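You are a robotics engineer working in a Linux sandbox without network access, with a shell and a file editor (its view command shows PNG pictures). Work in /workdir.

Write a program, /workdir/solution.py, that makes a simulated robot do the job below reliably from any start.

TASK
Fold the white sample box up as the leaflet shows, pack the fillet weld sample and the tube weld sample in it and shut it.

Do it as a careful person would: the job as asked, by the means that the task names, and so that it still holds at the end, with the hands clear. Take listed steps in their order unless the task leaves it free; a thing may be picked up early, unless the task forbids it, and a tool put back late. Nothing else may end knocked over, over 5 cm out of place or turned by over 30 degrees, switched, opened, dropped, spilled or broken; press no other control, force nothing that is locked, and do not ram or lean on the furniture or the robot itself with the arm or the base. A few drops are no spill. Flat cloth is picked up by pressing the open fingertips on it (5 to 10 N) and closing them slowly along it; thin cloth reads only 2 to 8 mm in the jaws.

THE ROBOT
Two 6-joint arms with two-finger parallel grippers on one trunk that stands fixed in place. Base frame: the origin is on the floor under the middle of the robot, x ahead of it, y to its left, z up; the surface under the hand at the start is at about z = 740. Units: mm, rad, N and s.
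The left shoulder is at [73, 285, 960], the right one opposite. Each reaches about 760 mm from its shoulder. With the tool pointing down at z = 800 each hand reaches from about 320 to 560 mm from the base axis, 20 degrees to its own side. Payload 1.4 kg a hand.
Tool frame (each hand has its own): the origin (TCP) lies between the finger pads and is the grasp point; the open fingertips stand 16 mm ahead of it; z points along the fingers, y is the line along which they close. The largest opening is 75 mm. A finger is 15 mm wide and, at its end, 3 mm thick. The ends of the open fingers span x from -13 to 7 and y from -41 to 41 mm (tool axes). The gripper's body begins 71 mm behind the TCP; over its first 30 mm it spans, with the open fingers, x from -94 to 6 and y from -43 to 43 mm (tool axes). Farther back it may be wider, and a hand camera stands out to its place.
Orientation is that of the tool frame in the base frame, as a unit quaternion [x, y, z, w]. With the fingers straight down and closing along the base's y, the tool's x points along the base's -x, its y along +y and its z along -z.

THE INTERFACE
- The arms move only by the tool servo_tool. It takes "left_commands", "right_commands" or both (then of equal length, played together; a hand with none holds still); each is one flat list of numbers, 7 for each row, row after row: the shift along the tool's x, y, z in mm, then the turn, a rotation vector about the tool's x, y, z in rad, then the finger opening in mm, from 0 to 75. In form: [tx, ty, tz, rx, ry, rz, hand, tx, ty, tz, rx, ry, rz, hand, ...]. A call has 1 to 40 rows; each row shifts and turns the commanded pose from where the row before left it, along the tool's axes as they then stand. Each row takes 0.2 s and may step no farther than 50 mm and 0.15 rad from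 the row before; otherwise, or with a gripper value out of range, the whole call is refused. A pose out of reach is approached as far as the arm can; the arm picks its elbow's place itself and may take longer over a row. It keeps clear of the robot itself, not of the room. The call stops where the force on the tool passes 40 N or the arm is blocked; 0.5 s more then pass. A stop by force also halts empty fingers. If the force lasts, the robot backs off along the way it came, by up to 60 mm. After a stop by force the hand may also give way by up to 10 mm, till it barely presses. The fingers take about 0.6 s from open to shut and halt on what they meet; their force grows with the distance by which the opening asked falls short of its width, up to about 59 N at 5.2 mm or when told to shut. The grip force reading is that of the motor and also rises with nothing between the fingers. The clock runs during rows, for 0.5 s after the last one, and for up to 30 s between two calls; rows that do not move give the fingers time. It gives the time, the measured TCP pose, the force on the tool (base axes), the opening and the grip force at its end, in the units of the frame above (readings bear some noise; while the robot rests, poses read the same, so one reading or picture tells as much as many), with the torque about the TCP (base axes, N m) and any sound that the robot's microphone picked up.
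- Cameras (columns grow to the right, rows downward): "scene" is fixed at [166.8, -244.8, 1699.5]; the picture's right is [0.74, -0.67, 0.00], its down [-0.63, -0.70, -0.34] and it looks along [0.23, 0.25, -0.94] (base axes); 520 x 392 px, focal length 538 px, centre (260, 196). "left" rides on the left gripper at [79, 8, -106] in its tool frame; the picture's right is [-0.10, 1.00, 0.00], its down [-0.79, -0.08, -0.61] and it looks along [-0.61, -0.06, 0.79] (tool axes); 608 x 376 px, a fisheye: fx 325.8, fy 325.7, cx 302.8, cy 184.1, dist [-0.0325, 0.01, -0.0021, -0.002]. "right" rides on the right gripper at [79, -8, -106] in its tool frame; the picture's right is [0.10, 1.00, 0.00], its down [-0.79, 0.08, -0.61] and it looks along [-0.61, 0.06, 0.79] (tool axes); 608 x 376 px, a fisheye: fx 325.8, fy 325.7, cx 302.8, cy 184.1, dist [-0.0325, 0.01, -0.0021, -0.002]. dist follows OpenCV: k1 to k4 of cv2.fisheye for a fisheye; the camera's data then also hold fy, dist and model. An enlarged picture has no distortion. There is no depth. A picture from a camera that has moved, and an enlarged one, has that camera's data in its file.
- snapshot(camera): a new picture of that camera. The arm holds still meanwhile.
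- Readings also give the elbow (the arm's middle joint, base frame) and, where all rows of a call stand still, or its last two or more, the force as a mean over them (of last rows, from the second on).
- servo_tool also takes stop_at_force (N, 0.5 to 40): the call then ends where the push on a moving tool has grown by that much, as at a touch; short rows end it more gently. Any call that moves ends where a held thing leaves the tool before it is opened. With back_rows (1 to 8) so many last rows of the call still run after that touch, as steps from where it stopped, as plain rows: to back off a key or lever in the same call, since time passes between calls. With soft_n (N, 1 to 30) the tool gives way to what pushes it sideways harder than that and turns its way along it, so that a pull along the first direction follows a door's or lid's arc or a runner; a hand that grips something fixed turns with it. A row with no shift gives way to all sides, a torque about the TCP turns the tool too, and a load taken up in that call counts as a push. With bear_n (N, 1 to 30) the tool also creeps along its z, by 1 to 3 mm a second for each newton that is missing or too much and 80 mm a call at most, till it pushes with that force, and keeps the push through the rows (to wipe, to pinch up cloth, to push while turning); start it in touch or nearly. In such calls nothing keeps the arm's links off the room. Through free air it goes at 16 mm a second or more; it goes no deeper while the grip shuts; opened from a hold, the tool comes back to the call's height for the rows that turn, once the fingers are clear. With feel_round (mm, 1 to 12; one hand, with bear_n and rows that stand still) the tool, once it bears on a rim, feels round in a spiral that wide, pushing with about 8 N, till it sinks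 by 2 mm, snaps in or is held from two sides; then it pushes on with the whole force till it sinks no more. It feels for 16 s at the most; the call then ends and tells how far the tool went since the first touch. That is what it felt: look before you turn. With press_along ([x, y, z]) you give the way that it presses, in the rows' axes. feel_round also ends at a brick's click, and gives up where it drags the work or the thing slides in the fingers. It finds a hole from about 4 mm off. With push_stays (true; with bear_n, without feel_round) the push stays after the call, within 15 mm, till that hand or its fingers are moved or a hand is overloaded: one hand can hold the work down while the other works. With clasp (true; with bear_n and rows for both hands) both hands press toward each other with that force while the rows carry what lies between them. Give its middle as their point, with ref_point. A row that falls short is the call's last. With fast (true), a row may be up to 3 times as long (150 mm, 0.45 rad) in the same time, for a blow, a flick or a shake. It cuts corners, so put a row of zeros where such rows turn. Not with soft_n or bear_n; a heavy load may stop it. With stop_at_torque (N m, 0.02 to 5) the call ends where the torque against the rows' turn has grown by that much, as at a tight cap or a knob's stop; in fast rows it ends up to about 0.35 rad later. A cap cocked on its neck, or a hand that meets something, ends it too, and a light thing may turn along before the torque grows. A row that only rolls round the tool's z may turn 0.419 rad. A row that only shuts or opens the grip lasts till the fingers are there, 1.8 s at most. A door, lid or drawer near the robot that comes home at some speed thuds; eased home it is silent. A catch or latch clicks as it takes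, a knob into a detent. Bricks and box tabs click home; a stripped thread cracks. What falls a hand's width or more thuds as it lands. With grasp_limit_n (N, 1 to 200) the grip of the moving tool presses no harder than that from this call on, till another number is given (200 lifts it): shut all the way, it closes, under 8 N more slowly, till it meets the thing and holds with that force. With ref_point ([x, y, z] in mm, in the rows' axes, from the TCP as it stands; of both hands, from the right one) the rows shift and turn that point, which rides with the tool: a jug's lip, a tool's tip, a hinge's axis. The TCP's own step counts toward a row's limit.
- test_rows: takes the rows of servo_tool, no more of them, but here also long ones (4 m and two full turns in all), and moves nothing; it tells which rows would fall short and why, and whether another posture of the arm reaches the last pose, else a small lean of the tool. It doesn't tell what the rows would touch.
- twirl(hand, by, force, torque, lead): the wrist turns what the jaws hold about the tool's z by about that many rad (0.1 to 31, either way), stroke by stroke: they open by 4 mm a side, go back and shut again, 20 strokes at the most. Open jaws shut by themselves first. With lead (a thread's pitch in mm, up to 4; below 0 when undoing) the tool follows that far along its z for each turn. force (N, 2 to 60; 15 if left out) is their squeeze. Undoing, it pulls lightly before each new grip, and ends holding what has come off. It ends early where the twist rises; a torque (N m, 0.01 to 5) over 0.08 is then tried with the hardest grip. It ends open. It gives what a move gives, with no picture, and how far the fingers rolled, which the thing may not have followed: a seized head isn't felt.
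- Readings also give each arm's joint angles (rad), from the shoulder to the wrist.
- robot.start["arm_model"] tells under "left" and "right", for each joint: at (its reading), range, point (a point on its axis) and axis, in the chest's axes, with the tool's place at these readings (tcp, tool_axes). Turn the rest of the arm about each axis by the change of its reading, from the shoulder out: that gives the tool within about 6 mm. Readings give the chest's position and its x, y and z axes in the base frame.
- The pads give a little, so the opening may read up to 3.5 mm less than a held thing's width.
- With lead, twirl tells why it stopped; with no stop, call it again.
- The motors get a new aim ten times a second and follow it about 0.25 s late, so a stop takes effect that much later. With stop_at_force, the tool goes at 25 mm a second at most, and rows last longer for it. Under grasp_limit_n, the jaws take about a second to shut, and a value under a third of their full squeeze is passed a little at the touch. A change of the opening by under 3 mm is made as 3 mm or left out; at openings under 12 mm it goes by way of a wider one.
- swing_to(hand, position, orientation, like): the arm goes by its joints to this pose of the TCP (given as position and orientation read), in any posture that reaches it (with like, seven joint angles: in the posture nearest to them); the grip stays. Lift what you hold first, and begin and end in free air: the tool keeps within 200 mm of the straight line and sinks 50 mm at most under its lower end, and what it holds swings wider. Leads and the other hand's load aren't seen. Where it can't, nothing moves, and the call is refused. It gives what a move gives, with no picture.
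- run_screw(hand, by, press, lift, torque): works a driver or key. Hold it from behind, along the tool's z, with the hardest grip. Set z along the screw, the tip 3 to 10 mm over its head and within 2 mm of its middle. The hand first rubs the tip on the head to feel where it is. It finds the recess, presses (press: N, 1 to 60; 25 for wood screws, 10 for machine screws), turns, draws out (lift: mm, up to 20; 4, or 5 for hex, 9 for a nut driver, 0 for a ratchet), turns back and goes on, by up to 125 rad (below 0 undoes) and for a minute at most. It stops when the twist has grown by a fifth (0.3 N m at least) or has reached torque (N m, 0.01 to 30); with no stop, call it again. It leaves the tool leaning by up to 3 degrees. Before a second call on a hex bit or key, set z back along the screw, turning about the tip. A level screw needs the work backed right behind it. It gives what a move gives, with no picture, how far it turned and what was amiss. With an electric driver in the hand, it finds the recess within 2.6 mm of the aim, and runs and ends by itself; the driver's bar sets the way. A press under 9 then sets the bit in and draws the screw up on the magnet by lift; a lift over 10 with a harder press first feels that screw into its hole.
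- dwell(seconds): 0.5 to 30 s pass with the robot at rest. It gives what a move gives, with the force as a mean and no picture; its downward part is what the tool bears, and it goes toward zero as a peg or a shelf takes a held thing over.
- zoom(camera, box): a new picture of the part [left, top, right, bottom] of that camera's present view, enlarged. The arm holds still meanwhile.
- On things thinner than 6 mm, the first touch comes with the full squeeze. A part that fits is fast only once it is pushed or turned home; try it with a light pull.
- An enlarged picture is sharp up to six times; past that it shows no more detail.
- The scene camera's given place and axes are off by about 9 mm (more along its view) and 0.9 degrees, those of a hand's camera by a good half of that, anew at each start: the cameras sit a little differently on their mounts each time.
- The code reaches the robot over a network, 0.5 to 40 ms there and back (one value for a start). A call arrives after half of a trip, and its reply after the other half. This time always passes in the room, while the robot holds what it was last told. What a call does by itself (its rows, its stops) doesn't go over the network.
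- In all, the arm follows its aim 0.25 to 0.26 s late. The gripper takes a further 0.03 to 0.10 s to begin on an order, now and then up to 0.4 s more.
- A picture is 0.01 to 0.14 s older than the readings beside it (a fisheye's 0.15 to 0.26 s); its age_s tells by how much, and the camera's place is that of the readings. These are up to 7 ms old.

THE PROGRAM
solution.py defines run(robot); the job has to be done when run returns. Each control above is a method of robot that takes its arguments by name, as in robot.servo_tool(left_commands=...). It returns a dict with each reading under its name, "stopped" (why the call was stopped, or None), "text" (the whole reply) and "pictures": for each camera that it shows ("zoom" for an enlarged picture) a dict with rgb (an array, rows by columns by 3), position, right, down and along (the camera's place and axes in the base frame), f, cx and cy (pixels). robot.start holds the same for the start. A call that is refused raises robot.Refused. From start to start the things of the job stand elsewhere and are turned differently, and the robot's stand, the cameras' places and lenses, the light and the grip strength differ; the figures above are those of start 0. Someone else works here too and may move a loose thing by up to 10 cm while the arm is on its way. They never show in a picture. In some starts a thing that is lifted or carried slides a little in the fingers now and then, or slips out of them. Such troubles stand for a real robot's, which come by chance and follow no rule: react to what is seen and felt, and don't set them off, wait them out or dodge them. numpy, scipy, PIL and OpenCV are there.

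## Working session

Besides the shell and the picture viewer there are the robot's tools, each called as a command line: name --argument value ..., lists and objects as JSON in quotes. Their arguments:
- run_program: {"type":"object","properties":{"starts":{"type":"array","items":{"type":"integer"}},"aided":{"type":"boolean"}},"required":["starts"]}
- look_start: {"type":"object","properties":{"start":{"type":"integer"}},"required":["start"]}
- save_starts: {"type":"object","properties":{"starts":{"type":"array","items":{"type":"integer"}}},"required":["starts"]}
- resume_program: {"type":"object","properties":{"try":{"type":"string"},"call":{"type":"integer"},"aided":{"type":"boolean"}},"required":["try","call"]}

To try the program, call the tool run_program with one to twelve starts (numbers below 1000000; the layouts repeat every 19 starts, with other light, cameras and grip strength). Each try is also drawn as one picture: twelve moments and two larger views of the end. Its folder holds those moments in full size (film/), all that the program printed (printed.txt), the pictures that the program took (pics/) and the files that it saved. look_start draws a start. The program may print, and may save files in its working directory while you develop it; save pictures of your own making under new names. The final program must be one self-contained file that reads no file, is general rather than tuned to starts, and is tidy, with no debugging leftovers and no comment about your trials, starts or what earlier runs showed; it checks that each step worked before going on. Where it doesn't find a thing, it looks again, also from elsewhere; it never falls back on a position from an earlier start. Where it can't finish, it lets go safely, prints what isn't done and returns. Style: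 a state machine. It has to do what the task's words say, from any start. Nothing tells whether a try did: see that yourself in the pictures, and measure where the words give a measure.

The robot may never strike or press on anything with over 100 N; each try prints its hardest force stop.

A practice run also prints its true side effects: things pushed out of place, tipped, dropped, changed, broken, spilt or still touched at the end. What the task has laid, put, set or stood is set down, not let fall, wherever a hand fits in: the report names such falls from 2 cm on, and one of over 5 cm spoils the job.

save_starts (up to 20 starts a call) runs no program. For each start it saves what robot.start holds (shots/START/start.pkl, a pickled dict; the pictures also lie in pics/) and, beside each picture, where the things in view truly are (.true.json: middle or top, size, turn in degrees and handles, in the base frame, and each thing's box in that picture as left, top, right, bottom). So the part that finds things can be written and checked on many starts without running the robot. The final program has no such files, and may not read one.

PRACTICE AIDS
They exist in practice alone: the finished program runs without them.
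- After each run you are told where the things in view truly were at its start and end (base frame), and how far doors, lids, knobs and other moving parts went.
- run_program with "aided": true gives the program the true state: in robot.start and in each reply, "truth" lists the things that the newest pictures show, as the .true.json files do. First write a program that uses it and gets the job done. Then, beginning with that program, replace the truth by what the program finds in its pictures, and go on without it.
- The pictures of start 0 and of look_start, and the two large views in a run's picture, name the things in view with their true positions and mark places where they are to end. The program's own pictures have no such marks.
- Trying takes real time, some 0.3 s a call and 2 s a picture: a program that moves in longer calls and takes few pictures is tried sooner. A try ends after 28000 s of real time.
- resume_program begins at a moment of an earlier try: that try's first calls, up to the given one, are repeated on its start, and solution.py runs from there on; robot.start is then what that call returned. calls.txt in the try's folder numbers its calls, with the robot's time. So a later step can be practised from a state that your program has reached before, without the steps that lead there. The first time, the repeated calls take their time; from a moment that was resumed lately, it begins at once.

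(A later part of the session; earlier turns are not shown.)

```bash
cd /workdir && sed -n 1,400p src/g_crew.py
```

```text
# ---- Two hands at work: one holds the box, the other makes a stroke.

OTHER = {'left': 'right', 'right': 'left'}
STANDBY = {h: pose(aim(-UP, [0, 1, 0]), [290, 330 * SIDE[h], 950]) for h in HANDS}
LOOKOUTS = {h: [pose(about(CROSSWISE, -tilt) @ aim(-UP, CROSSWISE), (x, y * SIDE[h], z))
                for x, y, z, tilt in ((290, 330, 990, 0), (320, 130, 990, 0), (400, 260, 1060, 22))] for h in HANDS}
VIEW_DISTANCE = 125.0
HOLD_FORCE, DRAG_FORCE, TABLE_GRIP = 23.0, 8.0, 0.42
GUIDE_GAIN = np.array([0.12, 0.12, 0.35])  # N / mm
EASY, DRAG_COST = 20.0, 5.0
BETWEEN_ARMS = np.array([380.0, 0.0])
PLACES = np.array([(x, y, math.radians(yaw)) for x in range(300, 501, 25) for y in range(-175, 246, 35)
                   for yaw in range(-60, 61, 15)])
STEPS = np.array([(x, y, math.radians(yaw)) for x in range(-60, 61, 15) for y in range(-60, 61, 20) for yaw in (-8, 0, 8)])
DRAG_SPOTS = [(0, 0, 0), (30, 40, 0.5), (-30, 40, 0.5), (30, -40, 0.5), (-30, -40, 0.5)]
ROLL = ['front', 'top', 'inner', 'front ear+', 'front ear-']
FINGER_END = np.array([(x, y, z) for z, back, thick in ((16, -13, 3.2), (-8, -24, 9), (-24, -39, 16)) for x in (back, 7)
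                       for y in (0, thick)], float)


def finger_at(place, R, opening=0.0, finger=0):
    """The tool pose that puts the end of one finger's pad (finger 1 or -1, or 0 for between them) at a place."""
    return pose(R, place - R @ (TIP + [0, finger * opening / 2, -0.5]))


def against(place, normal, R, opening, finger, gap=0.0):
    """The tool pose at which a finger (0: both, shut), its end as high as a place, stands a gap off a steep plane there."""
    T = finger_at(place, R, opening, finger)
    hull = np.vstack([(FINGER_END + [0, opening / 2, 0]) * [1, s, 1] for s in ((finger,) if finger else (1, -1))])
    away = normal * [1, 1, 0] / (1 - normal[2] ** 2)
    return pose(p=away * (gap - dot(apply(T, hull) - place, normal).min())) @ T


def holding_turns():
    """Orientations for a shut hand that presses down, and what each costs."""
    turns, costs = [], []
    for lean in (0, 18, 32, 45):
        for toward in np.arange(0, 360, 30) if lean else (0,):
            for roll in np.radians(np.arange(0, 360, 30)):
                turns.append(about(level(math.radians(toward)), lean) @ aim(-UP, level(roll)))
                costs.append((lean / 22) ** 2)
    return np.array(turns), np.array(costs)


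HOLD_TURNS, HOLD_COSTS = holding_turns()


def hovering(T, height, along=0.4):
    """A pose drawn back till it is this much higher: straight up (along = 0), along its fingers (1) or in between."""
    back = (1 - along) * UP - along * T[..., :3, 2]
    T = T.copy()
    T[..., :3, 3] += back * height / back[..., 2:]
    return T


def hover(opening):
    """How high over a hold a hand comes and goes, and how far along its fingers."""
    return (50, 1.0) if opening else (70, 0.0)


def heading(way, later):
    return unit(apply(later.T, TIP) - apply(way.T, TIP))


def raised(hand, T, height):
    """A pose lifted to a height over the table, and drawn toward the arm's root as far as its reach demands."""
    T = pose(p=(0, 0, max(0, TABLE + height - T[2, 3]))) @ T
    home = unit((ROOT * [1, SIDE[hand], 1] - T[:3, 3]) * [1, 1, 0])
    for _ in range(4):
        T = pose(p=home * max(0, 20 - joints_for(hand, T)[1])) @ T
    return T


def remoteness(places, place):
    """How far the box's ends move between places, roughly."""
    return np.linalg.norm((places - place) * [1, 1, 170], axis=-1)


def detours(hand, start, goal):
    """Poses to pass through between two others, the plainest first."""
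    yield []
    pairs = [[raised(hand, T, height) for T in (start, goal)] for height in (130, 190, 260)]
    yield from pairs
    yield from ([a, STANDBY[hand], b] for a, b in pairs)
    ends = joints_for(hand, np.array([start, goal, STANDBY[hand]]))[0]
    dice = np.random.default_rng(0)
    for k in range(60):
        q = dice.dirichlet([1, 1, 0.7]) @ ends + dice.normal(0, [0.2, 0.15, 0.15, 0.25, 0.25, 0.5])
        middle = raised(hand, arm_at(hand, np.clip(q, JOINT_LOW + 0.3, JOINT_HIGH - 0.3))[0], 110)
        yield [pairs[0][0]] * (k % 2) + [middle] + [pairs[0][1]] * (k // 2 % 2)


def joint_path(hand, stops):
    """Tool poses, a row apart, on the way by the joints from stop to stop."""
    q = []
    for a, b in zip(stops, stops[1:]):
        T = arm_at(hand, np.linspace(a, b, 9))[0]
        shift = np.linalg.norm(np.diff(T[:, :3, 3], axis=0), axis=1).max()
        turn = np.linalg.norm(rotvec(np.swapaxes(T[:-1, :3, :3], 1, 2) @ T[1:, :3, :3]), axis=1).max()
        q += list(np.linspace(a, b, 1 + math.ceil(8 * max(shift / 36, turn / 0.12, 1e-3)))[1:])
    return arm_at(hand, np.array(q))[0]


class Stroke:
    """One way of doing a move: a hand, a cost and phases, lists of stops in the box frame from above the work to clear of it."""

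    def __init__(self, hand, cost, *phases):
        self.hand, self.cost, self.phases = hand, cost, phases
        self.ways = [way for phase in phases for way in phase]
        self.style = (hand, *np.round(self.ways[0].T[:3, :3].ravel(), 1))

    def twist(self, pivots):
        """The most that the stroke twists the box about each of these points (N mm)."""
        tips, pushes = np.array([apply(way.T, way.point) for way in self.ways]), np.array([way.push for way in self.ways])
        return np.abs(cross(tips - pivots[:, None], pushes)[..., 2]).max(1)


class Holds:
    """Tool poses in the box frame at which a hand could hold the box, with their costs.

    The hand comes with its fingers this far open, shuts them and pushes; the panels that it touches are no obstacles.
    It must also have room when it is shifted by any of its later moves."""

    def __init__(self, T, cost, push, opening=0.0, touched=()):
        self.T, self.cost, self.push, self.opening, self.touched = np.array(T), np.array(cost), push, opening, list(touched)
        self.later = []


def pressing(spots, push=-HOLD_FORCE * UP, height=CARD + 1, turns=slice(None)):
    """Shut fingertips on the card at one of these spots (x, y, cost)."""
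    T = [pose(R, (x, y, height) - R @ TIP) for x, y, _ in spots for R in HOLD_TURNS[turns]]
    return Holds(T, [spot[2] + cost for spot in spots for cost in HOLD_COSTS[turns]], push, 0.0, ROLL * (height > 20))


def pinching(angles, walls, alongs, force):
    """The fingers on both faces of one of these standing walls, at one of these places along it."""
    frames, T, costs = panel_poses(angles), [], []
    for wall, finger, along, (slant, cost) in itertools.product(walls, (1, -1), alongs,
                                                                both_ways((14, 0.5), (28, 1.5), (42, 3.5))):
        point, axis = (np.array([*v, 0.0]) for v in PANELS[wall][1:3])
        out = cross(UP, axis)
        place = point + 38 * out + along * np.abs(axis) + 3.3 * (wall == 'front') * UP
        T.append(frames[wall] @ finger_at(place, about(UP, slant) @ aim(-out, finger * UP)))
        costs.append(cost + abs(along - alongs[0]) / 60)
    return Holds(T, costs, -force * UP, 44.0, list(walls) + ROLL * ('front' in walls))


class Job:
    """Strokes that would each do a move, the ways to hold the box meanwhile, the panels touched and the angles passed.

    A touchy job fails if the box turns under the hold."""

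    def __init__(self, strokes, holds, worked, sweep=(), touchy=False):
        self.strokes, self.holds, self.worked, self.sweep, self.touchy = strokes, holds, worked, sweep, touchy
        self.margin, self.refused = 0.0, []
        work = np.mean([stroke.ways[len(stroke.ways) // 2].T[:2, 3] for stroke in strokes], 0)
        self.place = np.array([*(BETWEEN_ARMS - (work + holds.T[:, :2, 3].mean(0)) / 2), 0.0])


class Hold:
    """A hand that holds the box down; T is its true pose in the box frame, anchor its readings there."""

    def __init__(self, hand, T, push, opening):
        self.hand, self.T, self.push, self.opening, self.anchor = hand, T, push, opening, None

    def over(self, height=None):
        usual, along = hover(self.opening)
        return hovering(self.T, height or usual, along)


class Crew:
    """Both hands at work on the box: one holds it down while the other makes strokes."""

    def __init__(self, world):
        self.world, self.rig = world, world.rig
        self.hold, self.worker, self.worked, self.made = None, 'right', [], collections.defaultdict(list)

    def poses(self, hand, ways):
        B = self.world.box
        return Poses(self.world, hand, B @ np.array([w.T for w in ways]), np.array([w.opening for w in ways], float),
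                     np.array([w.push for w in ways]) @ B[:3, :3].T, np.array([w.point for w in ways]))

    def readings(self, hand, ways):
        B = self.world.box
        return [Way(self.world.reading_for(hand, B @ w.T), w.opening, B[:3, :3] @ w.push, w.pace, w.point) for w in ways]

    def card(self, but=(), **changes):
        """Points on the standing panels and on what is packed."""
        world = self.world
        return apply(world.box,
                     np.vstack([card_points({**world.angles, **changes}, but)] + [thing.points() for thing in world.packed]))

    def price(self, job, stroke):
        """A stroke's cost; one that was made before gives way to others."""
        return stroke.cost + 5 * sum(style == stroke.style for style, _ in self.made[job.worked[0]])

    def swept(self, job):
        """Points that the card passes in a job, in the box frame."""
        points = np.vstack([self.card(job.holds.touched, **angles) for angles in [{}, *job.sweep]])
        return apply(inv(self.world.box), points[np.unique(points.round(), axis=0, return_index=True)[1]])

    def place_cost(self, job, places, swept):
        """The cost of doing a job with the box at these places: near the robot's platform, or where it was often tried."""
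        tried = sum(remoteness(places, place) < 45 for _, place in self.made[job.worked[0]])
        cramped = np.array([tightness(platform_gap(apply(box_pose(place), swept)) + 5) for place in places])
        return 6 * np.maximum(tried - 1, 0) + cramped

    def waiting(self, hand):
        return Poses(self.world, hand, STANDBY[hand][None], 75.0, NO_PUSH)

    def free_holds(self, hand, holds, card):
        """The holds that can be taken while the other hand waits: box poses, Poses, costs."""
        T, cost = holds.T, holds.cost + 6
        if self.hold and self.hold.hand == hand and np.array_equal(self.hold.push, holds.push):
            cost = cost - 6 * (np.abs(T - self.hold.T).max((1, 2)) < 1e-6)
        poses = Poses(self.world, hand, self.world.box @ T, holds.opening / 2, self.world.box[:3, :3] @ holds.push)
        poses.room = np.minimum.reduce([poses.room, self.world.table.depth(poses.T[:, :3, :3] @ TIP + poses.T[:, :3, 3]) - 25,
                                        3 * arm_room(self.world, hand, hovering(poses.T, *hover(holds.opening)))])
        keep = np.argsort(cost + tightness(poses.room))[:min(700, np.sum(poses.room > 0))]
        poses = poses.pick(keep)
        over = Poses(self.world, hand, hovering(poses.T, *hover(holds.opening)), holds.opening, NO_PUSH)
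        poses.room = np.minimum.reduce([poses.room, poses.gap_to(card, 4), poses.gap_to(self.world.clutter),
                                        3 * over.gap_from(self.waiting(OTHER[hand])) + 12])
        for shift in holds.later:
            poses.room = np.minimum(poses.room,
                                    Poses(self.world, hand, self.world.box @ pose(p=shift) @ T[keep], 0.0, NO_PUSH).room + 4)
        free = poses.room > 0
        return T[keep][free], poses.pick(free), cost[keep][free]

    def choose(self, job):
        """The cost of the roomiest stroke for a job, the stroke, and a hold to go with it."""
        card, swept = self.card(job.worked), self.swept(job)
        ranked, here = [], self.place_cost(job, self.world.belief.x[None, BOX], swept)[0]
        for stroke in job.strokes:
            poses = self.poses(stroke.hand, stroke.ways)
            room = poses.room.min()
            if room > 0:
                room = min(room, poses.gap_to(card, 8).min(), poses.gap_to(self.world.clutter).min())
            if room > 0:
                ranked.append((here + self.price(job, stroke) + tightness(room, job.margin), stroke, poses))
        best, holds = (np.inf, None, None), {}
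        for own, stroke, poses in sorted(ranked, key=lambda entry: entry[0])[:14]:
            if own >= best[0]:
                break
            hand = OTHER[stroke.hand]
            if hand not in holds:
                holds[hand] = self.free_holds(hand, job.holds, apply(self.world.box, swept))
            T, held, cost = holds[hand]
            if len(T):
                twist = (stroke.twist(T[:, :3, 3]) / 220) ** 2
                room = np.minimum(held.room, held.gap_from(poses))
                total = own + cost + twist + job.touchy * twist ** 2 + tightness(room, job.margin)
                for style, refused in job.refused:
                    apart = np.linalg.norm((T - refused) * [60, 60, 60, 1], axis=(1, 2))
                    total += (4 + 12 * (style == stroke.style)) * np.exp(-apart / 80)
                if total.min() < best[0]:
                    best = (total.min(), stroke, Hold(hand, T[total.argmin()], job.holds.push, job.holds.opening))
        return best

    def better_place(self, job, to_beat):
        """The place (x, y, turn) for the box that makes most room for a job, or None if none beats a cost."""
        world, home = self.world, self.world.belief.x[BOX].copy()
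        if self.standing_walls():
            places = np.vstack([PLACES, home + STEPS])
        else:
            places = np.vstack([PLACES[PLACES[:, 2] == 0] + [0, 0, home[2]], home + STEPS[STEPS[:, 2] == 0]])
        effort = DRAG_COST + remoteness(places, home) / 40 + world.slide_cost(places)
        places, effort = places[np.isfinite(effort)], effort[np.isfinite(effort)]
        boxes, own = np.array([box_pose(place) for place in places]).reshape(-1, 1, 4, 4), np.full(len(places), np.inf)
        for stroke in job.strokes:
            T = boxes @ np.array([w.T for w in stroke.ways[::3]])
            room = arm_room(world, stroke.hand, T.reshape(-1, 4, 4)).reshape(T.shape[:2]).min(1)
            own = np.minimum(own, self.price(job, stroke) + tightness(room))
        own += self.place_cost(job, places, self.swept(job)[::5])
        hope = own + effort + remoteness(places, job.place) / 15
        best, tried = (to_beat, None), np.array([home])
        for k in np.argsort(hope):
            if len(tried) > (12 if best[0] < 35 else 30):
                break
            if own[k] + effort[k] + 6 < best[0] and remoteness(tried, places[k]).min() > 35:
                tried = np.vstack([tried, places[k]])
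                world.belief.x[BOX] = places[k]
                best = min(best, (self.choose(job)[0] + effort[k], places[k]), key=lambda entry: entry[0])
        world.belief.x[BOX] = home
        return best[1]

    def standing_walls(self):
        return [name for name in ('side+', 'side-', 'front') if self.world.angles[name] > 70]

    def shunt(self, place):
        """Slides and turns the box over the table by a standing wall."""
        world, home, best = self.world, self.world.belief.x[BOX].copy(), (np.inf, None)
        self.release()
        boxes = np.array([box_pose(x) for x in np.linspace(home, place, 2 + int(remoteness(place, home) / 25))])
        for hand, wall in itertools.product(HANDS, self.standing_walls()):
            holds = pinching(world.angles, [wall], (0, 30, -30), 1.0)
            card = self.card(holds.touched)
            for T, cost in zip(holds.T, holds.cost):
                hold = Hold(hand, T, holds.push, holds.opening)
                poses = Poses(world, hand, np.concatenate([boxes @ T, boxes[[0, -1]] @ hold.over()]), hold.opening, NO_PUSH)
                room = poses.room.min()
                if room > 0:
                    room = min(room, poses.pick([0]).gap_to(card, 8)[0], poses.gap_to(world.clutter).min(),
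                               poses.gap_from(self.waiting(OTHER[hand])).min() + 4)
                best = min(best, (cost + tightness(room), hold), key=lambda entry: entry[0])
        hold = best[1]
        if hold is None:
            if remoteness(place, home) < 50:
                raise Trouble('no hand can move the box')
            return self.shunt((home + place) / 2)
        if not self.take_hold(hold):
            return
        hand = hold.hand
        held = inv(world.tool(hand)) @ world.box
        self.rig.move(hand, *[Way(world.reading_for(hand, B @ inv(held)), 0.0, -UP, 14) for B in boxes[1:]], rest=2)
        B = world.tool(hand) @ held
        world.belief.x[BOX] = B[0, 3], B[1, 3], math.atan2(B[1, 0], B[0, 0])
        world.nudged(4.0, 2.0)
        hold.anchor = self.rig.at[hand].copy()
        self.let_go()
        self.inspect(hand)

    def drag(self, place):
        """Slides the flat blank over the table under one hand's fingertips."""
        world, best = self.world, (np.inf, None)
        shift = (place - world.belief.x[BOX]) * [1, 1, 0]
        self.release()
        for hand in HANDS:
            T, poses, cost = self.free_holds(hand, pressing(DRAG_SPOTS, -DRAG_FORCE * UP), self.card())
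            for part in (0.5, 1.0):
                later = Poses(world, hand, pose(p=part * shift) @ poses.T, 0.0,
                              -DRAG_FORCE * UP + TABLE_GRIP * DRAG_FORCE * unit(shift))
                poses.room = np.minimum.reduce([poses.room, later.room, later.gap_to(world.clutter)])
            total = cost + tightness(poses.room)
            if len(T) and total.min() < best[0]:
                best = (total.min(), Hold(hand, T[total.argmin()], -DRAG_FORCE * UP, 0.0))
        hold = best[1]
        if hold is None:
            if np.linalg.norm(shift) < 50:
                raise Trouble('no hand can slide the box')
            return self.drag(place - shift / 2)
        if not self.take_hold(hold):
            return
        hand, start = hold.hand, world.tool(hold.hand)[:3, 3]
        way = world.reading_for(hand, pose(p=shift) @ world.tool(hand))
        pull = DRAG_FORCE * (TABLE_GRIP * unit(shift) - UP)
        self.rig.move(hand, Way(hold.anchor, 0.0, pull), Way(way, 0.0, pull, 12), rest=2)
        lack = np.clip(self.rig.miss(hand) @ unit(shift), 0, 30)
        self.rig.move(hand, Way(way, 0.0, pull + 0.12 * lack * unit(shift)), rest=3)
        hold.anchor = self.rig.at[hand].copy()
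        world.belief.x[:2] += (world.tool(hand)[:3, 3] - start)[:2]
        world.nudged(8.0, 5.0)
        self.let_go()
        self.inspect(hand)

    def release(self):
        if self.hold:
            self.withdraw(OTHER[self.hold.hand])
            self.let_go()

    def nearer_hand(self):
        return min(HANDS, key=lambda hand: np.linalg.norm(self.world.box[:3, 3] - STANDBY[hand][:3, 3]))

    def standing(self, hand):
        return Poses(self.world, hand, self.world.tool(hand, self.rig.goal[hand])[None], self.rig.opening[hand],
                     self.rig.push[hand])

    def route(self, hand, goal, opening, escape=False):
        """The roomiest of a few ways through free air to a true pose: how much room it lacks, and its rows.

        An escape pays no heed to the card round the hand."""
        start, other = self.world.tool(hand, self.rig.goal[hand]), self.standing(OTHER[hand])
        card, foot, tight, asked = self.card()[:0 if escape else None], foot_error(hand, self.world.belief.x), [], 0
        for via in itertools.islice(detours(hand, start, goal), 3 * escape, None):
            stops, stretch = joints_for(hand, inv(foot) @ np.array([start] + via + [goal]))
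            if stretch[1:].min() < 0:
                continue
            path = foot @ joint_path(hand, stops)
            poses = Poses(self.world, hand, path,
                          np.maximum(opening, self.rig.opening[hand] * (np.arange(len(path)) < 5)), NO_PUSH)
            room = np.minimum.reduce([poses.room, poses.gap_to(card), poses.gap_to(self.world.clutter), poses.gap_from(other) + 6,
                                      poses.true[:, :, 2].min(1) - TABLE])
            lack = (np.minimum(min(room[0], room[-1]) - 1, 18) - room).max()
            rows = [Way(T, opening) for T in arm_at(hand, poses.q)[0]]
            leaving = np.logical_and.accumulate(room <= 0)
            if np.any(room <= leaving * max(room[0] - 3, -15)) or not in_reach(hand, rows):
                continue
            if lack > 0 or leaving[0]:
                tight.append((max(lack, 0) - room[leaving].sum(), rows))
            elif (asked := asked + 1) < 10 and self.rig.could_play({hand: rows}):
                return 0.0, rows
        tight.sort(key=lambda entry: entry[0])
        return next((entry for entry in tight[:6] if self.rig.could_play({hand: entry[1]})), (np.inf, None))

    def travel(self, hand, goal, opening):
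        lack, rows = self.route(hand, goal, opening)
        if lack > 0 and not self.hold and goal is not STANDBY[hand]:
            self.withdraw(OTHER[hand])
```

```bash
cd /workdir && sed -n 400,660p src/g_crew.py
```

```text
            self.withdraw(OTHER[hand])
            lack, rows = self.route(hand, goal, opening)
        if rows is None and goal is STANDBY[hand]:
            rows = self.route(hand, goal, opening, escape=True)[1]
        if rows is None:
            raise NoWay(f'no free way for the {hand} hand')
        self.follow(hand, rows)

    def follow(self, hand, rows):
        stop = self.rig.play({hand: rows}, rest=2)
        if stop:
            raise Trouble(f'the {hand} hand was stopped on its way: {stop}')

    def withdraw(self, hand):
        if np.linalg.norm(self.world.tool(hand)[:3, 3] - STANDBY[hand][:3, 3]) > 25:
            self.travel(hand, STANDBY[hand], self.rig.opening[hand])

    def vantage(self, hand, target, creases, eyes):
        """The pose that shows a point and these creases best, from another place than any of these; None if there is none."""
        world = self.world
        T = np.array([pose(R, target - VIEW_DISTANCE * R[:, 2]) for R in HOLD_TURNS])
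        poses = Poses(world, hand, T, self.rig.opening[hand], NO_PUSH)
        cost = HOLD_COSTS / 2 + np.abs(poses.q - self.rig.joints[hand]).max(1) + tightness(poses.room)
        poses, cost = poses.pick(np.argsort(cost)[:200]), np.sort(cost)[:200]
        cost += tightness(np.minimum.reduce([poses.gap_to(self.card()), poses.gap_to(world.clutter),
                                             poses.gap_from(self.standing(OTHER[hand]))]))
        lenses, tried, best = poses.T[:, :3, :3] @ LENS + poses.T[:, :3, 3], [], (np.inf, None)
        for k in np.argsort(cost)[:np.isfinite(cost).sum()]:
            if len(tried) < 24 and all(np.linalg.norm(lenses[k] - eye) > gap for group, gap in ((eyes, 80), (tried, 45))
                                       for eye in group):
                tried.append(lenses[k])
                best = min(best, (cost[k] - 4 * world.clarity(hand, poses.T[k], creases), poses.T[k]), key=lambda entry: entry[0])
        return best[1]

    def looks(self, hand, target=None, here=True):
        """Looks from where a hand is, then from one side after another, at a point or else at what is unclear of the box.

        Yields whether the box showed."""
        world, eyes = self.world, []
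        if here:
            eyes.append(apply(world.tool(hand), LENS))
            yield world.look(hand)
        for _ in range(3):
            creases, frames = world.unclear, panel_poses(world.angles)
            middle = np.mean([apply(frames[name], PANEL_POINTS[name]).mean(0) for name in creases or ['base']], 0)
            T = self.vantage(hand, apply(world.box, middle) if target is None else target, creases, eyes)
            if T is None:
                return
            eyes.append(apply(T, LENS))
            rows = self.route(hand, T, self.rig.opening[hand])[1]
            if rows:
                self.follow(hand, rows)
                yield world.look(hand)

    def inspect(self, hand):
        """Looks at the box till its place and its creases are clear, with the other hand too if need be."""
        world, shown = self.world, False
        for here in (True, False):
            if not here:
                self.release()
                self.withdraw(hand)
                hand = OTHER[hand]
            for fits in self.looks(hand, here=here):
                shown |= fits
                if shown and not world.unclear:
                    return
        if not shown:
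            world.found = False
            raise Trouble('the box is not where it was')
        for crease in world.unclear:
            world.expect(crease, world.angles[crease], 2.4)

    def approach(self, hand, T, opening):
        """Brings a hand to a pose in the box frame; False if the box turns out not to be as it was thought to be."""
        world, hold = self.world, self.hold
        before = world.belief.x[:17].copy()
        self.travel(hand, world.box @ T, opening)
        there = self.rig.goal[hand]
        self.inspect(hand)
        moved, bent = remoteness(world.belief.x[BOX], before[BOX]), np.abs(world.belief.x[ANGLES] - before[ANGLES]).max()
        if moved > 25 or bent > 12 or self.hold is not hold:
            return False
        if self.rig.goal[hand] is not there:
            self.travel(hand, world.box @ T, opening)
        return True

    def take_hold(self, hold):
        """False if the box has moved meanwhile."""
        hand, world, rig = hold.hand, self.world, self.rig
        self.withdraw(OTHER[hand])
        if not self.approach(hand, hold.over(), hold.opening):
            return False
        if hold.opening:
            self.perform(hand, [Way(hold.T, hold.opening, pace=12), Way(hold.T, 0.0, pace=6)], rest=3)
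        else:
            self.perform(hand, [Way(hold.over(8), 0.0, pace=20), Way(hold.T, 0.0, -3 * UP, 4)])
        hold.anchor, self.hold = rig.at[hand].copy(), hold
        self.lean()
        world.nudged(2.0, 0.8)
        return True

    def lean(self):
        return self.rig.move(self.hold.hand, Way(self.hold.anchor, 0.0, self.world.box[:3, :3] @ self.hold.push))

    def let_go(self):
        if self.hold:
            hold, self.hold = self.hold, None
            self.rig.move(hold.hand, Way(hold.anchor, 0.0), Way(hold.anchor, hold.opening, pace=6), *self.readings(
                hold.hand, [Way(hold.over(8), pace=4), Way(hold.over(), pace=20)]))
            self.world.nudged(2.0, 0.8)

    def back_off(self):
        """After a mishap: lifts the free hand clear of the box, then the one that holds it."""
        world, rig, hold = self.world, self.rig, self.hold
        self.hold = None
        if hold and in_reach(hold.hand, [Way(rig.at[hold.hand])]):
            rig.play({hold.hand: [Way(rig.at[hold.hand], 0.0, -10 * UP)] * 3})
        for hand in sorted(HANDS, key=lambda h: bool(hold) and h == hold.hand):
            T, opening = world.tool(hand), max(rig.width[hand], 24.0 * (rig.width[hand] > 1.5))
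            rise = min(TABLE + 120 - T[2, 3], 90.0)
            for along in (0.4, 1.0, 0.0) if rise > 0 else ():
                rows = rig.track(hand, [Way(rig.at[hand], opening, pace=8),
                                        Way(world.reading_for(hand, hovering(T, rise, along)), pace=10)])
                if in_reach(hand, rows) and rig.could_play({hand: rows}) and not rig.play({hand: rows}, grasp_limit_n=200):
                    break
            rows = self.route(hand, STANDBY[hand], opening)[1] if hold and hand != hold.hand else None
            if rows:
                rig.play({hand: rows})
        world.nudged(10.0, 4.0)
        for crease in self.worked:
            world.bent(crease, 20.0)
        self.worked = []

    def retire(self):
        """Lets go of the box and takes both hands away from it."""
        for attempt in range(4):
                if attempt:
                    self.back_off()
                self.release()
                for hand in HANDS:
                    self.withdraw(hand)
                return

    def arrange(self, job):
        """Chooses a stroke and a hold, and has the box placed for them."""
        cost, stroke, hold = self.choose(job)
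        for _ in range(4):
            place = self.better_place(job, cost) if cost > EASY else None
            if place is None:
                break
            self.shunt(place) if self.standing_walls() else self.drag(place)
            cost, stroke, hold = self.choose(job)
        if stroke is None:
            raise NoRoom(f'no room to work on the {job.worked[0]}')
        return stroke, hold

    def change_hold(self, hold):
        """Takes a hold, unless the hand has it already; False if the box has moved meanwhile."""
        kept = self.hold and hold.hand == self.hold.hand and np.array_equal(hold.T, self.hold.T)
        if kept and np.linalg.norm(self.lack(hold.hand, hold)[:2]) < 14:
            return True
        self.release()
        return self.take_hold(hold)

    def note(self, job, stroke):
        self.made[job.worked[0]].append((stroke.style, self.world.belief.x[BOX].copy()))

    def prepare(self, job):
        """Brings a hand to the first stop of a stroke that the robot itself finds clear."""
        self.worked = []
        for _ in range(5):
            stroke, hold = self.arrange(job)
            try:
                if not self.change_hold(hold) or not self.approach(stroke.hand, stroke.ways[0].T, stroke.ways[0].opening):
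                    continue
                rows = self.rig.track(stroke.hand, self.readings(stroke.hand, stroke.ways))
                if in_reach(stroke.hand, rows, 3.0) and self.rig.could_play(self.with_hold(stroke.hand, rows)):
                    self.worker, self.worked = stroke.hand, job.worked
                    self.note(job, stroke)
                    self.world.nudged(4.0, 1.5)
                    return stroke
            except NoWay:
                self.note(job, stroke)
            job.refused.append((stroke.style, hold.T))
            job.margin += 7
        raise Trouble(f'the arms have no room at the {job.worked[0]}')

    def with_hold(self, hand, rows):
        """A hand's rows together with those in which the holding hand leans against its push."""
        if not self.hold or self.hold.hand == hand:
            return {hand: rows}
        push = self.world.box[:3, :3] @ self.hold.push
        return {hand: rows, self.hold.hand: [Way(self.hold.anchor, 0.0, push - 0.7 * row.push * [1, 1, 0]) for row in rows]}

    def perform(self, hand, ways, **options):
        """Plays stops given in the box frame."""
        rig, hold = self.rig, self.hold
        rows = rig.track(hand, self.readings(hand, ways))
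        stop = rows and rig.play(self.with_hold(hand, rows), **options)
        if stop and hold and hold.hand != hand and f'({hold.hand} hand): the force' in stop:  # The joints' friction adds to it.
            rows, hold.push = rows[min(rig.reached, len(rows) - 1):], 0.8 * hold.push
            stop = self.lean() or rig.play(self.with_hold(hand, rows), **options)
        if stop and stop != 'out of reach':
            raise Trouble(f'the {hand} hand was stopped at its work: {stop}')

    def together(self, ways):
        """Brings both hands to their stops at the same time."""
        stop = self.rig.play({hand: self.rig.track(hand, self.readings(hand, [way])) for hand, way in ways.items()})
        if stop:
            raise Trouble(f'the hands were stopped at their work: {stop}')

    def lack(self, hand, way):
        """How far the fingertips are from a stop, in the box frame."""
        return apply(way.T, TIP) - apply(inv(self.world.box) @ self.world.tool(hand), TIP)

    def creep(self, hand, way, within=2.5):
        """Slides the fingertips over the table to a stop by force alone: a command far ahead of them would dig them in."""
        ahead = unit(way.push * [1, 1, 0])
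        for extra in np.arange(0, 3, 0.6):
            short = max(0.0, self.lack(hand, way) @ ahead - 1.5)
            self.perform(hand, [way.changed(-short * ahead, extra * (ahead + 0.3 * UP))])
            if self.lack(hand, way) @ ahead < within:
                break

    def climb(self, hand, ways):
        """Takes a flap's edge along these stops, pushing harder along its arc where it lags; False if it slips off."""
        extra = 0.0
        for last, way in zip(ways, ways[1:]):
            ahead = heading(last, way)
            for _ in range(3):
                self.perform(hand, [way.changed(push=extra * ahead)])
                lack = self.lack(hand, way)
                if np.linalg.norm(cross(lack, ahead)) > 20:
                    return False
                extra = np.clip(extra + 0.25 * lack @ ahead, -2, 5)
                if lack @ ahead < 6:
                    break
        return True

    def press(self, hand, ways, ahead):
        """Dwells at stops of growing force till the fingertips are as far ahead as they should be."""
        for way in ways:
            self.perform(hand, [way], rest=3)
            if self.lack(hand, way) @ ahead < 1:
                break

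    def guide(self, hand, ways, within=6.0, most=5.0):
        """Plays stops one by one, pushing harder toward each till the fingertips are there; returns what the last one lacks."""
        extra = lack = np.zeros(3)
        for way in ways:
            for _ in range(3):
                self.perform(hand, [way.changed(push=extra)])
                lack = self.lack(hand, way)
                extra = np.clip(extra + lack * GUIDE_GAIN, -most, most)
                if np.linalg.norm(lack) < within:
                    break
        return lack
```

```bash
cd /workdir && grep -v '  look' runs/152_start112/log.txt | sed -n '/raise_lid/,$p' | cut -c1-220 | head -70; cat runs/153*/log.txt | cut -c1-200 | head -30
```

```text
STATE 608 t1092 cpu201 raise_lid
 job 620 l z[ 0 -6 -8] x[-10   0   0] hold [  0 -78] z[ 0  5 -8] 
   touch 4.0 off [ 2 10  1]
   crept [0 2 2]
   under: [ 0  0 -1] F=90 L=4 | rise 0 [ 0  0 -1]  
   top [-3 -8 -9]  L=47
  = L=18 | est L=19
STATE 633 t1131 cpu203 shut_lid
 job 637 l z[ 0 -7 -7] x[-10   0   0] hold [  0 -78] z[ 0  5 -8] 
   . l tip [  0.4  -1.2 117.7] w 0 miss [ 0  9 10] felt [0 1 0] | be+=165 T=91 I=89 L=101 w+=110 w-=106 box=392,-134,741,-2,0
   . r tip [   0.9 -117.2  115.8] w 0 miss [-1 -2 -2] felt [ 0 -1  1] | 
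   . l tip [ 0.  -7.3 98.3] w 0 miss [0 1 9] felt [0 0 0] | be+=172 be-=172 L=112 w+=107 w-=102
   . l tip [  1.2 -13.4 104.2] w 0 miss [-1  7  3] felt [0 1 3] | w+=106
   . l tip [  2.4 -15.2 107.7] w 0 miss [-2  9  0] felt [0 2 4] | w-=100
   . r tip [ -1.6 -61.5  94.4] w 0 miss [ 1 -6 -4] felt [0 1 0] | w+=105
   & l tip [  2.1 -15.8 101.6] w 0 miss [-2  6  0] felt [0 1 0] | L=114 w+=107 w-=101
   & r tip [ -3.  -59.3  82.9] w 0 miss [ 3 -8 -4] felt [ 0 -1  2] | 
   & l tip [  2.  -19.5  92.6] w 0 miss [-2  7  1] felt [0 1 0] | S+=90 L=118 w+=109 w-=106
   & r tip [ -6.1 -60.6  72.9] w 0 miss [ 5 -9 -3] felt [1 0 1] | 
   & l tip [  2.1 -22.1  86.4] w 0 miss [-2  6 -5] felt [ 0  0 -2] | F=90 L=119 w+=112 w-=112
   & r tip [ -1.9 -66.6  73.3] w 0 miss [ 2 -9 -4] felt [ 0 -1  1] | 
   . r tip [   0.4 -116.6  116.7] w 0 miss [ 0 -3 -3] felt [ 0 -1  1] | T=90
   . l tip [  2.5 -25.1  82.4] w 0 miss [-3  3 -7] felt [ 1 -2 -4] | w+=117 w-=117 box=392,-135,741,-2,0
   . l tip [  2.5 -24.9  80.6] w 0 miss [-3  3 -5] felt [ 0 -1 -6] | w+=119 w-=119
   . l tip [  2.3 -25.3  79.4] w 0 miss [-2  4 -4] felt [ 0 -1 -8] | w+=121 w-=121
   . l tip [  2.  -26.7  77.3] w 0 miss [ -2   0 -15] felt [  1  -3 -11] | T=89 I=90 w+=124 w-=124 box=392,-136,741,-2,0
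   . l tip [  2.1 -27.   76.8] w 0 miss [ -2   0 -14] felt [  0  -3 -11] | S+=89 T=88 I=92
   . l tip [  1.9 -27.4  76.4] w 0 miss [ -2   1 -14] felt [  0  -3 -12] | w+=125 w-=125
   . l tip [  0.2 -26.9 113.4] w 0 miss [0 1 9] felt [0 0 0] | be-=166 T=87 I=93 L=109 w+=102 w-=101
  = be-=104 L=52 w-=90 fl=69 box=394,-135,741,-3,0 | est B=16 L=54 w+=88
  =  | est fl=87
STATE 663 t1181 cpu206 shut_lid
 job 711 l z[ 2 -7 -7] x[-10  -2  -2] hold [  0 -78] z[ 0  5 -8] 
   . l tip [ -1.9   7.4 133.8] w 0 miss [ 2  0 -6] felt [ 1 -3 -2] | be+=106 be-=110 fe-=91 F=90 L=86 w+=91 fl=97 box=394,-134,741,-3,0
   . r tip [   2.2 -118.8  112.1] w 0 miss [-2  0  2] felt [0 0 0] | be+=119 be-=123 fe-=90 F=90 w-=91 fl=96 box=395,-136,741,-4,0
   . l tip [  4.3 -13.6 107.9] w 0 miss [-4  7  0] felt [-1  2  0] | be+=144 be-=145 L=113 w+=103 w-=103 fl=94 box=398,-141,741,-5,0
   . l tip [  4.  -13.5 107.3] w 0 miss [-4  7  0] felt [-1  3  0] | 
   . l tip [  3.5 -12.3 105.7] w 0 miss [-3  6  2] felt [-2  3  1] | fl=96
   . r tip [ -0.9 -58.5  91.9] w 0 miss [ 0 -9 -2] felt [ 0 -1  1] | 
   & l tip [  3.  -15.9 101.8] w 0 miss [-3  6  0] felt [0 1 0] | be+=149 be-=150 L=117
   & r tip [ -2.6 -58.9  80.5] w 0 miss [ 2 -9 -1] felt [ 0 -1  1] | 
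   & l tip [  3.1 -23.9  96.3] w 0 miss [-3 11 -3] felt [-1  3  1] | be+=155 be-=156 L=121
   & r tip [ -2.9 -60.8  71.6] w 0 miss [ 2 -9 -1] felt [0 0 1] | 
   & l tip [  5. -30.  92.] w 0 miss [ -5  14 -10] felt [-1  3  0] | be+=160 be-=160 L=125
   & r tip [ -2.9 -66.4  70.4] w 0 miss [ 2 -9 -1] felt [ 0 -1  1] | 
   . l tip [  2.9 -13.6 100.9] w 0 miss [-3  7  7] felt [-1  3  1] | be+=151 be-=152 L=118 fl=100 box=397,-140,741,-4,0
   . r tip [   2.  -118.9  114.6] w 0 miss [-2  0 -1] felt [0 0 0] | 
   . l tip [  2.9 -13.4 101. ] w 0 miss [-3  7  7] felt [-1  3  1] | 
   . l tip [  1.9 -12.9 105.4] w 0 miss [-2  6  2] felt [-1  2  2] | be+=148 be-=149 L=115 fl=98
   . l tip [  1.7 -12.6 105.8] w 0 miss [-2  6  2] felt [-1  3  3] | 
   . r tip [ -2.8 -56.7  92.8] w 0 miss [  2 -11  -3] felt [0 0 1] | 
   & l tip [  0.2 -16.9  99.6] w 0 miss [0 7 2] felt [0 1 0] | be+=151 be-=152 L=118
   & r tip [ -3.5 -56.7  82.8] w 0 miss [  3 -11  -4] felt [0 0 1] | 
   & l tip [  1.  -23.5  95. ] w 0 miss [-1 11 -2] felt [0 3 1] | be+=156 be-=157 L=122
   & r tip [ -4.3 -58.3  73.9] w 0 miss [  4 -11  -4] felt [0 0 1] | 
   & l tip [  2.2 -31.4  91.4] w 0 miss [ -2  15 -10] felt [-1  4  1] | be+=161 be-=161 L=125
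   & r tip [ -4.9 -63.   72.1] w 0 miss [  4 -12  -3] felt [ 0 -1  1] | 
   . l tip [  1.  -13.9 100.4] w 0 miss [-1  8  7] felt [-1  3  1] | be+=152 be-=153 L=118 fl=100
   . r tip [   3.5 -119.2  111.9] w 0 miss [-3  0  2] felt [0 0 0] | 
   . l tip [  1.  -13.7 100.4] w 0 miss [-1  7  7] felt [-1  3  1] | 
   . l tip [  0.6 -13.3 106.7] w 0 miss [-1  7  1] felt [-1  3  3] | be+=148 be-=150 L=114 w-=102 fl=97
   . l tip [  0.8 -13.1 106.6] w 0 miss [-1  7  1] felt [-1  4  3] | 
   . r tip [ -2.8 -53.7  95.6] w 0 miss [  2 -14  -5] felt [0 0 1] | 
   & l tip [ -0.8 -16.8  99.6] w 0 miss [1 7 2] felt [0 2 0] | be+=152 be-=153 L=119 fl=98
   & r tip [ -4.  -53.5  83.5] w 0 miss [  3 -14  -4] felt [0 0 1] | 
   & l tip [ -0.1 -22.9  95.7] w 0 miss [ 0 10 -2] felt [0 3 0] | be+=156 be-=157 L=122
   & r tip [ -2.7 -55.4  74.4] w 0 miss [  2 -14  -4] felt [-1 -1  2] | 
   & l tip [  1.3 -30.8  91. ] w 0 miss [-1 14 -9] felt [0 4 1] | be+=161 be-=162 L=125 fl=97
   & r tip [ -2.4 -61.4  74.2] w 0 miss [  2 -14  -5] felt [0 0 1] | 
   . l tip [  0.  -14.6 100.4] w 0 miss [0 8 7] felt [-1  3  1] | be+=152 be-=153 L=118 fl=99
  look 636 l 0.71/182 err [3 2 1] T-4 I+3 
 job 637 l z[ 0 -7 -7] x[-10   0   0] hold [  0 -78] z[ 0  5 -8] 
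[  1 322  74] off [ 1 -5 -8] L=18 be+=92 be-=92 w+=91 w-=90 fl=78
[  1 307  22] off [ 1 -2 -8] L=18 be+=92 be-=92 w+=91 w-=90 fl=78
[ -2 295  18] off [-2 -1 -9] L=18 be+=92 be-=92 w+=91 w-=90 fl=78
[  0 275  24] off [ 0 -4 -4] L=18 be+=92 be-=92 w+=91 w-=90 fl=78
[  1 265  55] off [ 1 -5 -4] B=2 L=25 be-=92 w+=91 w-=90 fl=78
[  1 241  97] off [ 1 -6 -6] B=8 L=34 be-=92 w+=91 w-=90 fl=78
[  1 208 135] off [ 1 -6 -5] B=14 L=45 be-=92 w+=91 w-=90 fl=78
[ -1 168 161] off [-1 -5 -6] B=23 L=54 be-=92 w+=91 w-=90 fl=78
[  0 120 178] off [ 0 -5 -5] L=72 be+=92 be-=92 w+=91 w-=90 fl=78
[ -1  66 173] off [-1 -9 -4] B=3 L=28 be+=92 be-=92 w+=91 w-=90
[ -2  40 159] off [-2 -7 -7] B=3 L=28 be+=92 be-=92 w+=91 w-=90
[ -3  19 138] off [ -3  -5 -10] B=3 L=28 be+=92 be-=92 w+=91 w-=90
[ -4   5 114] off [ -4  -2 -13] B=3 L=28 be+=92 be-=92 w+=91 w-=90
```

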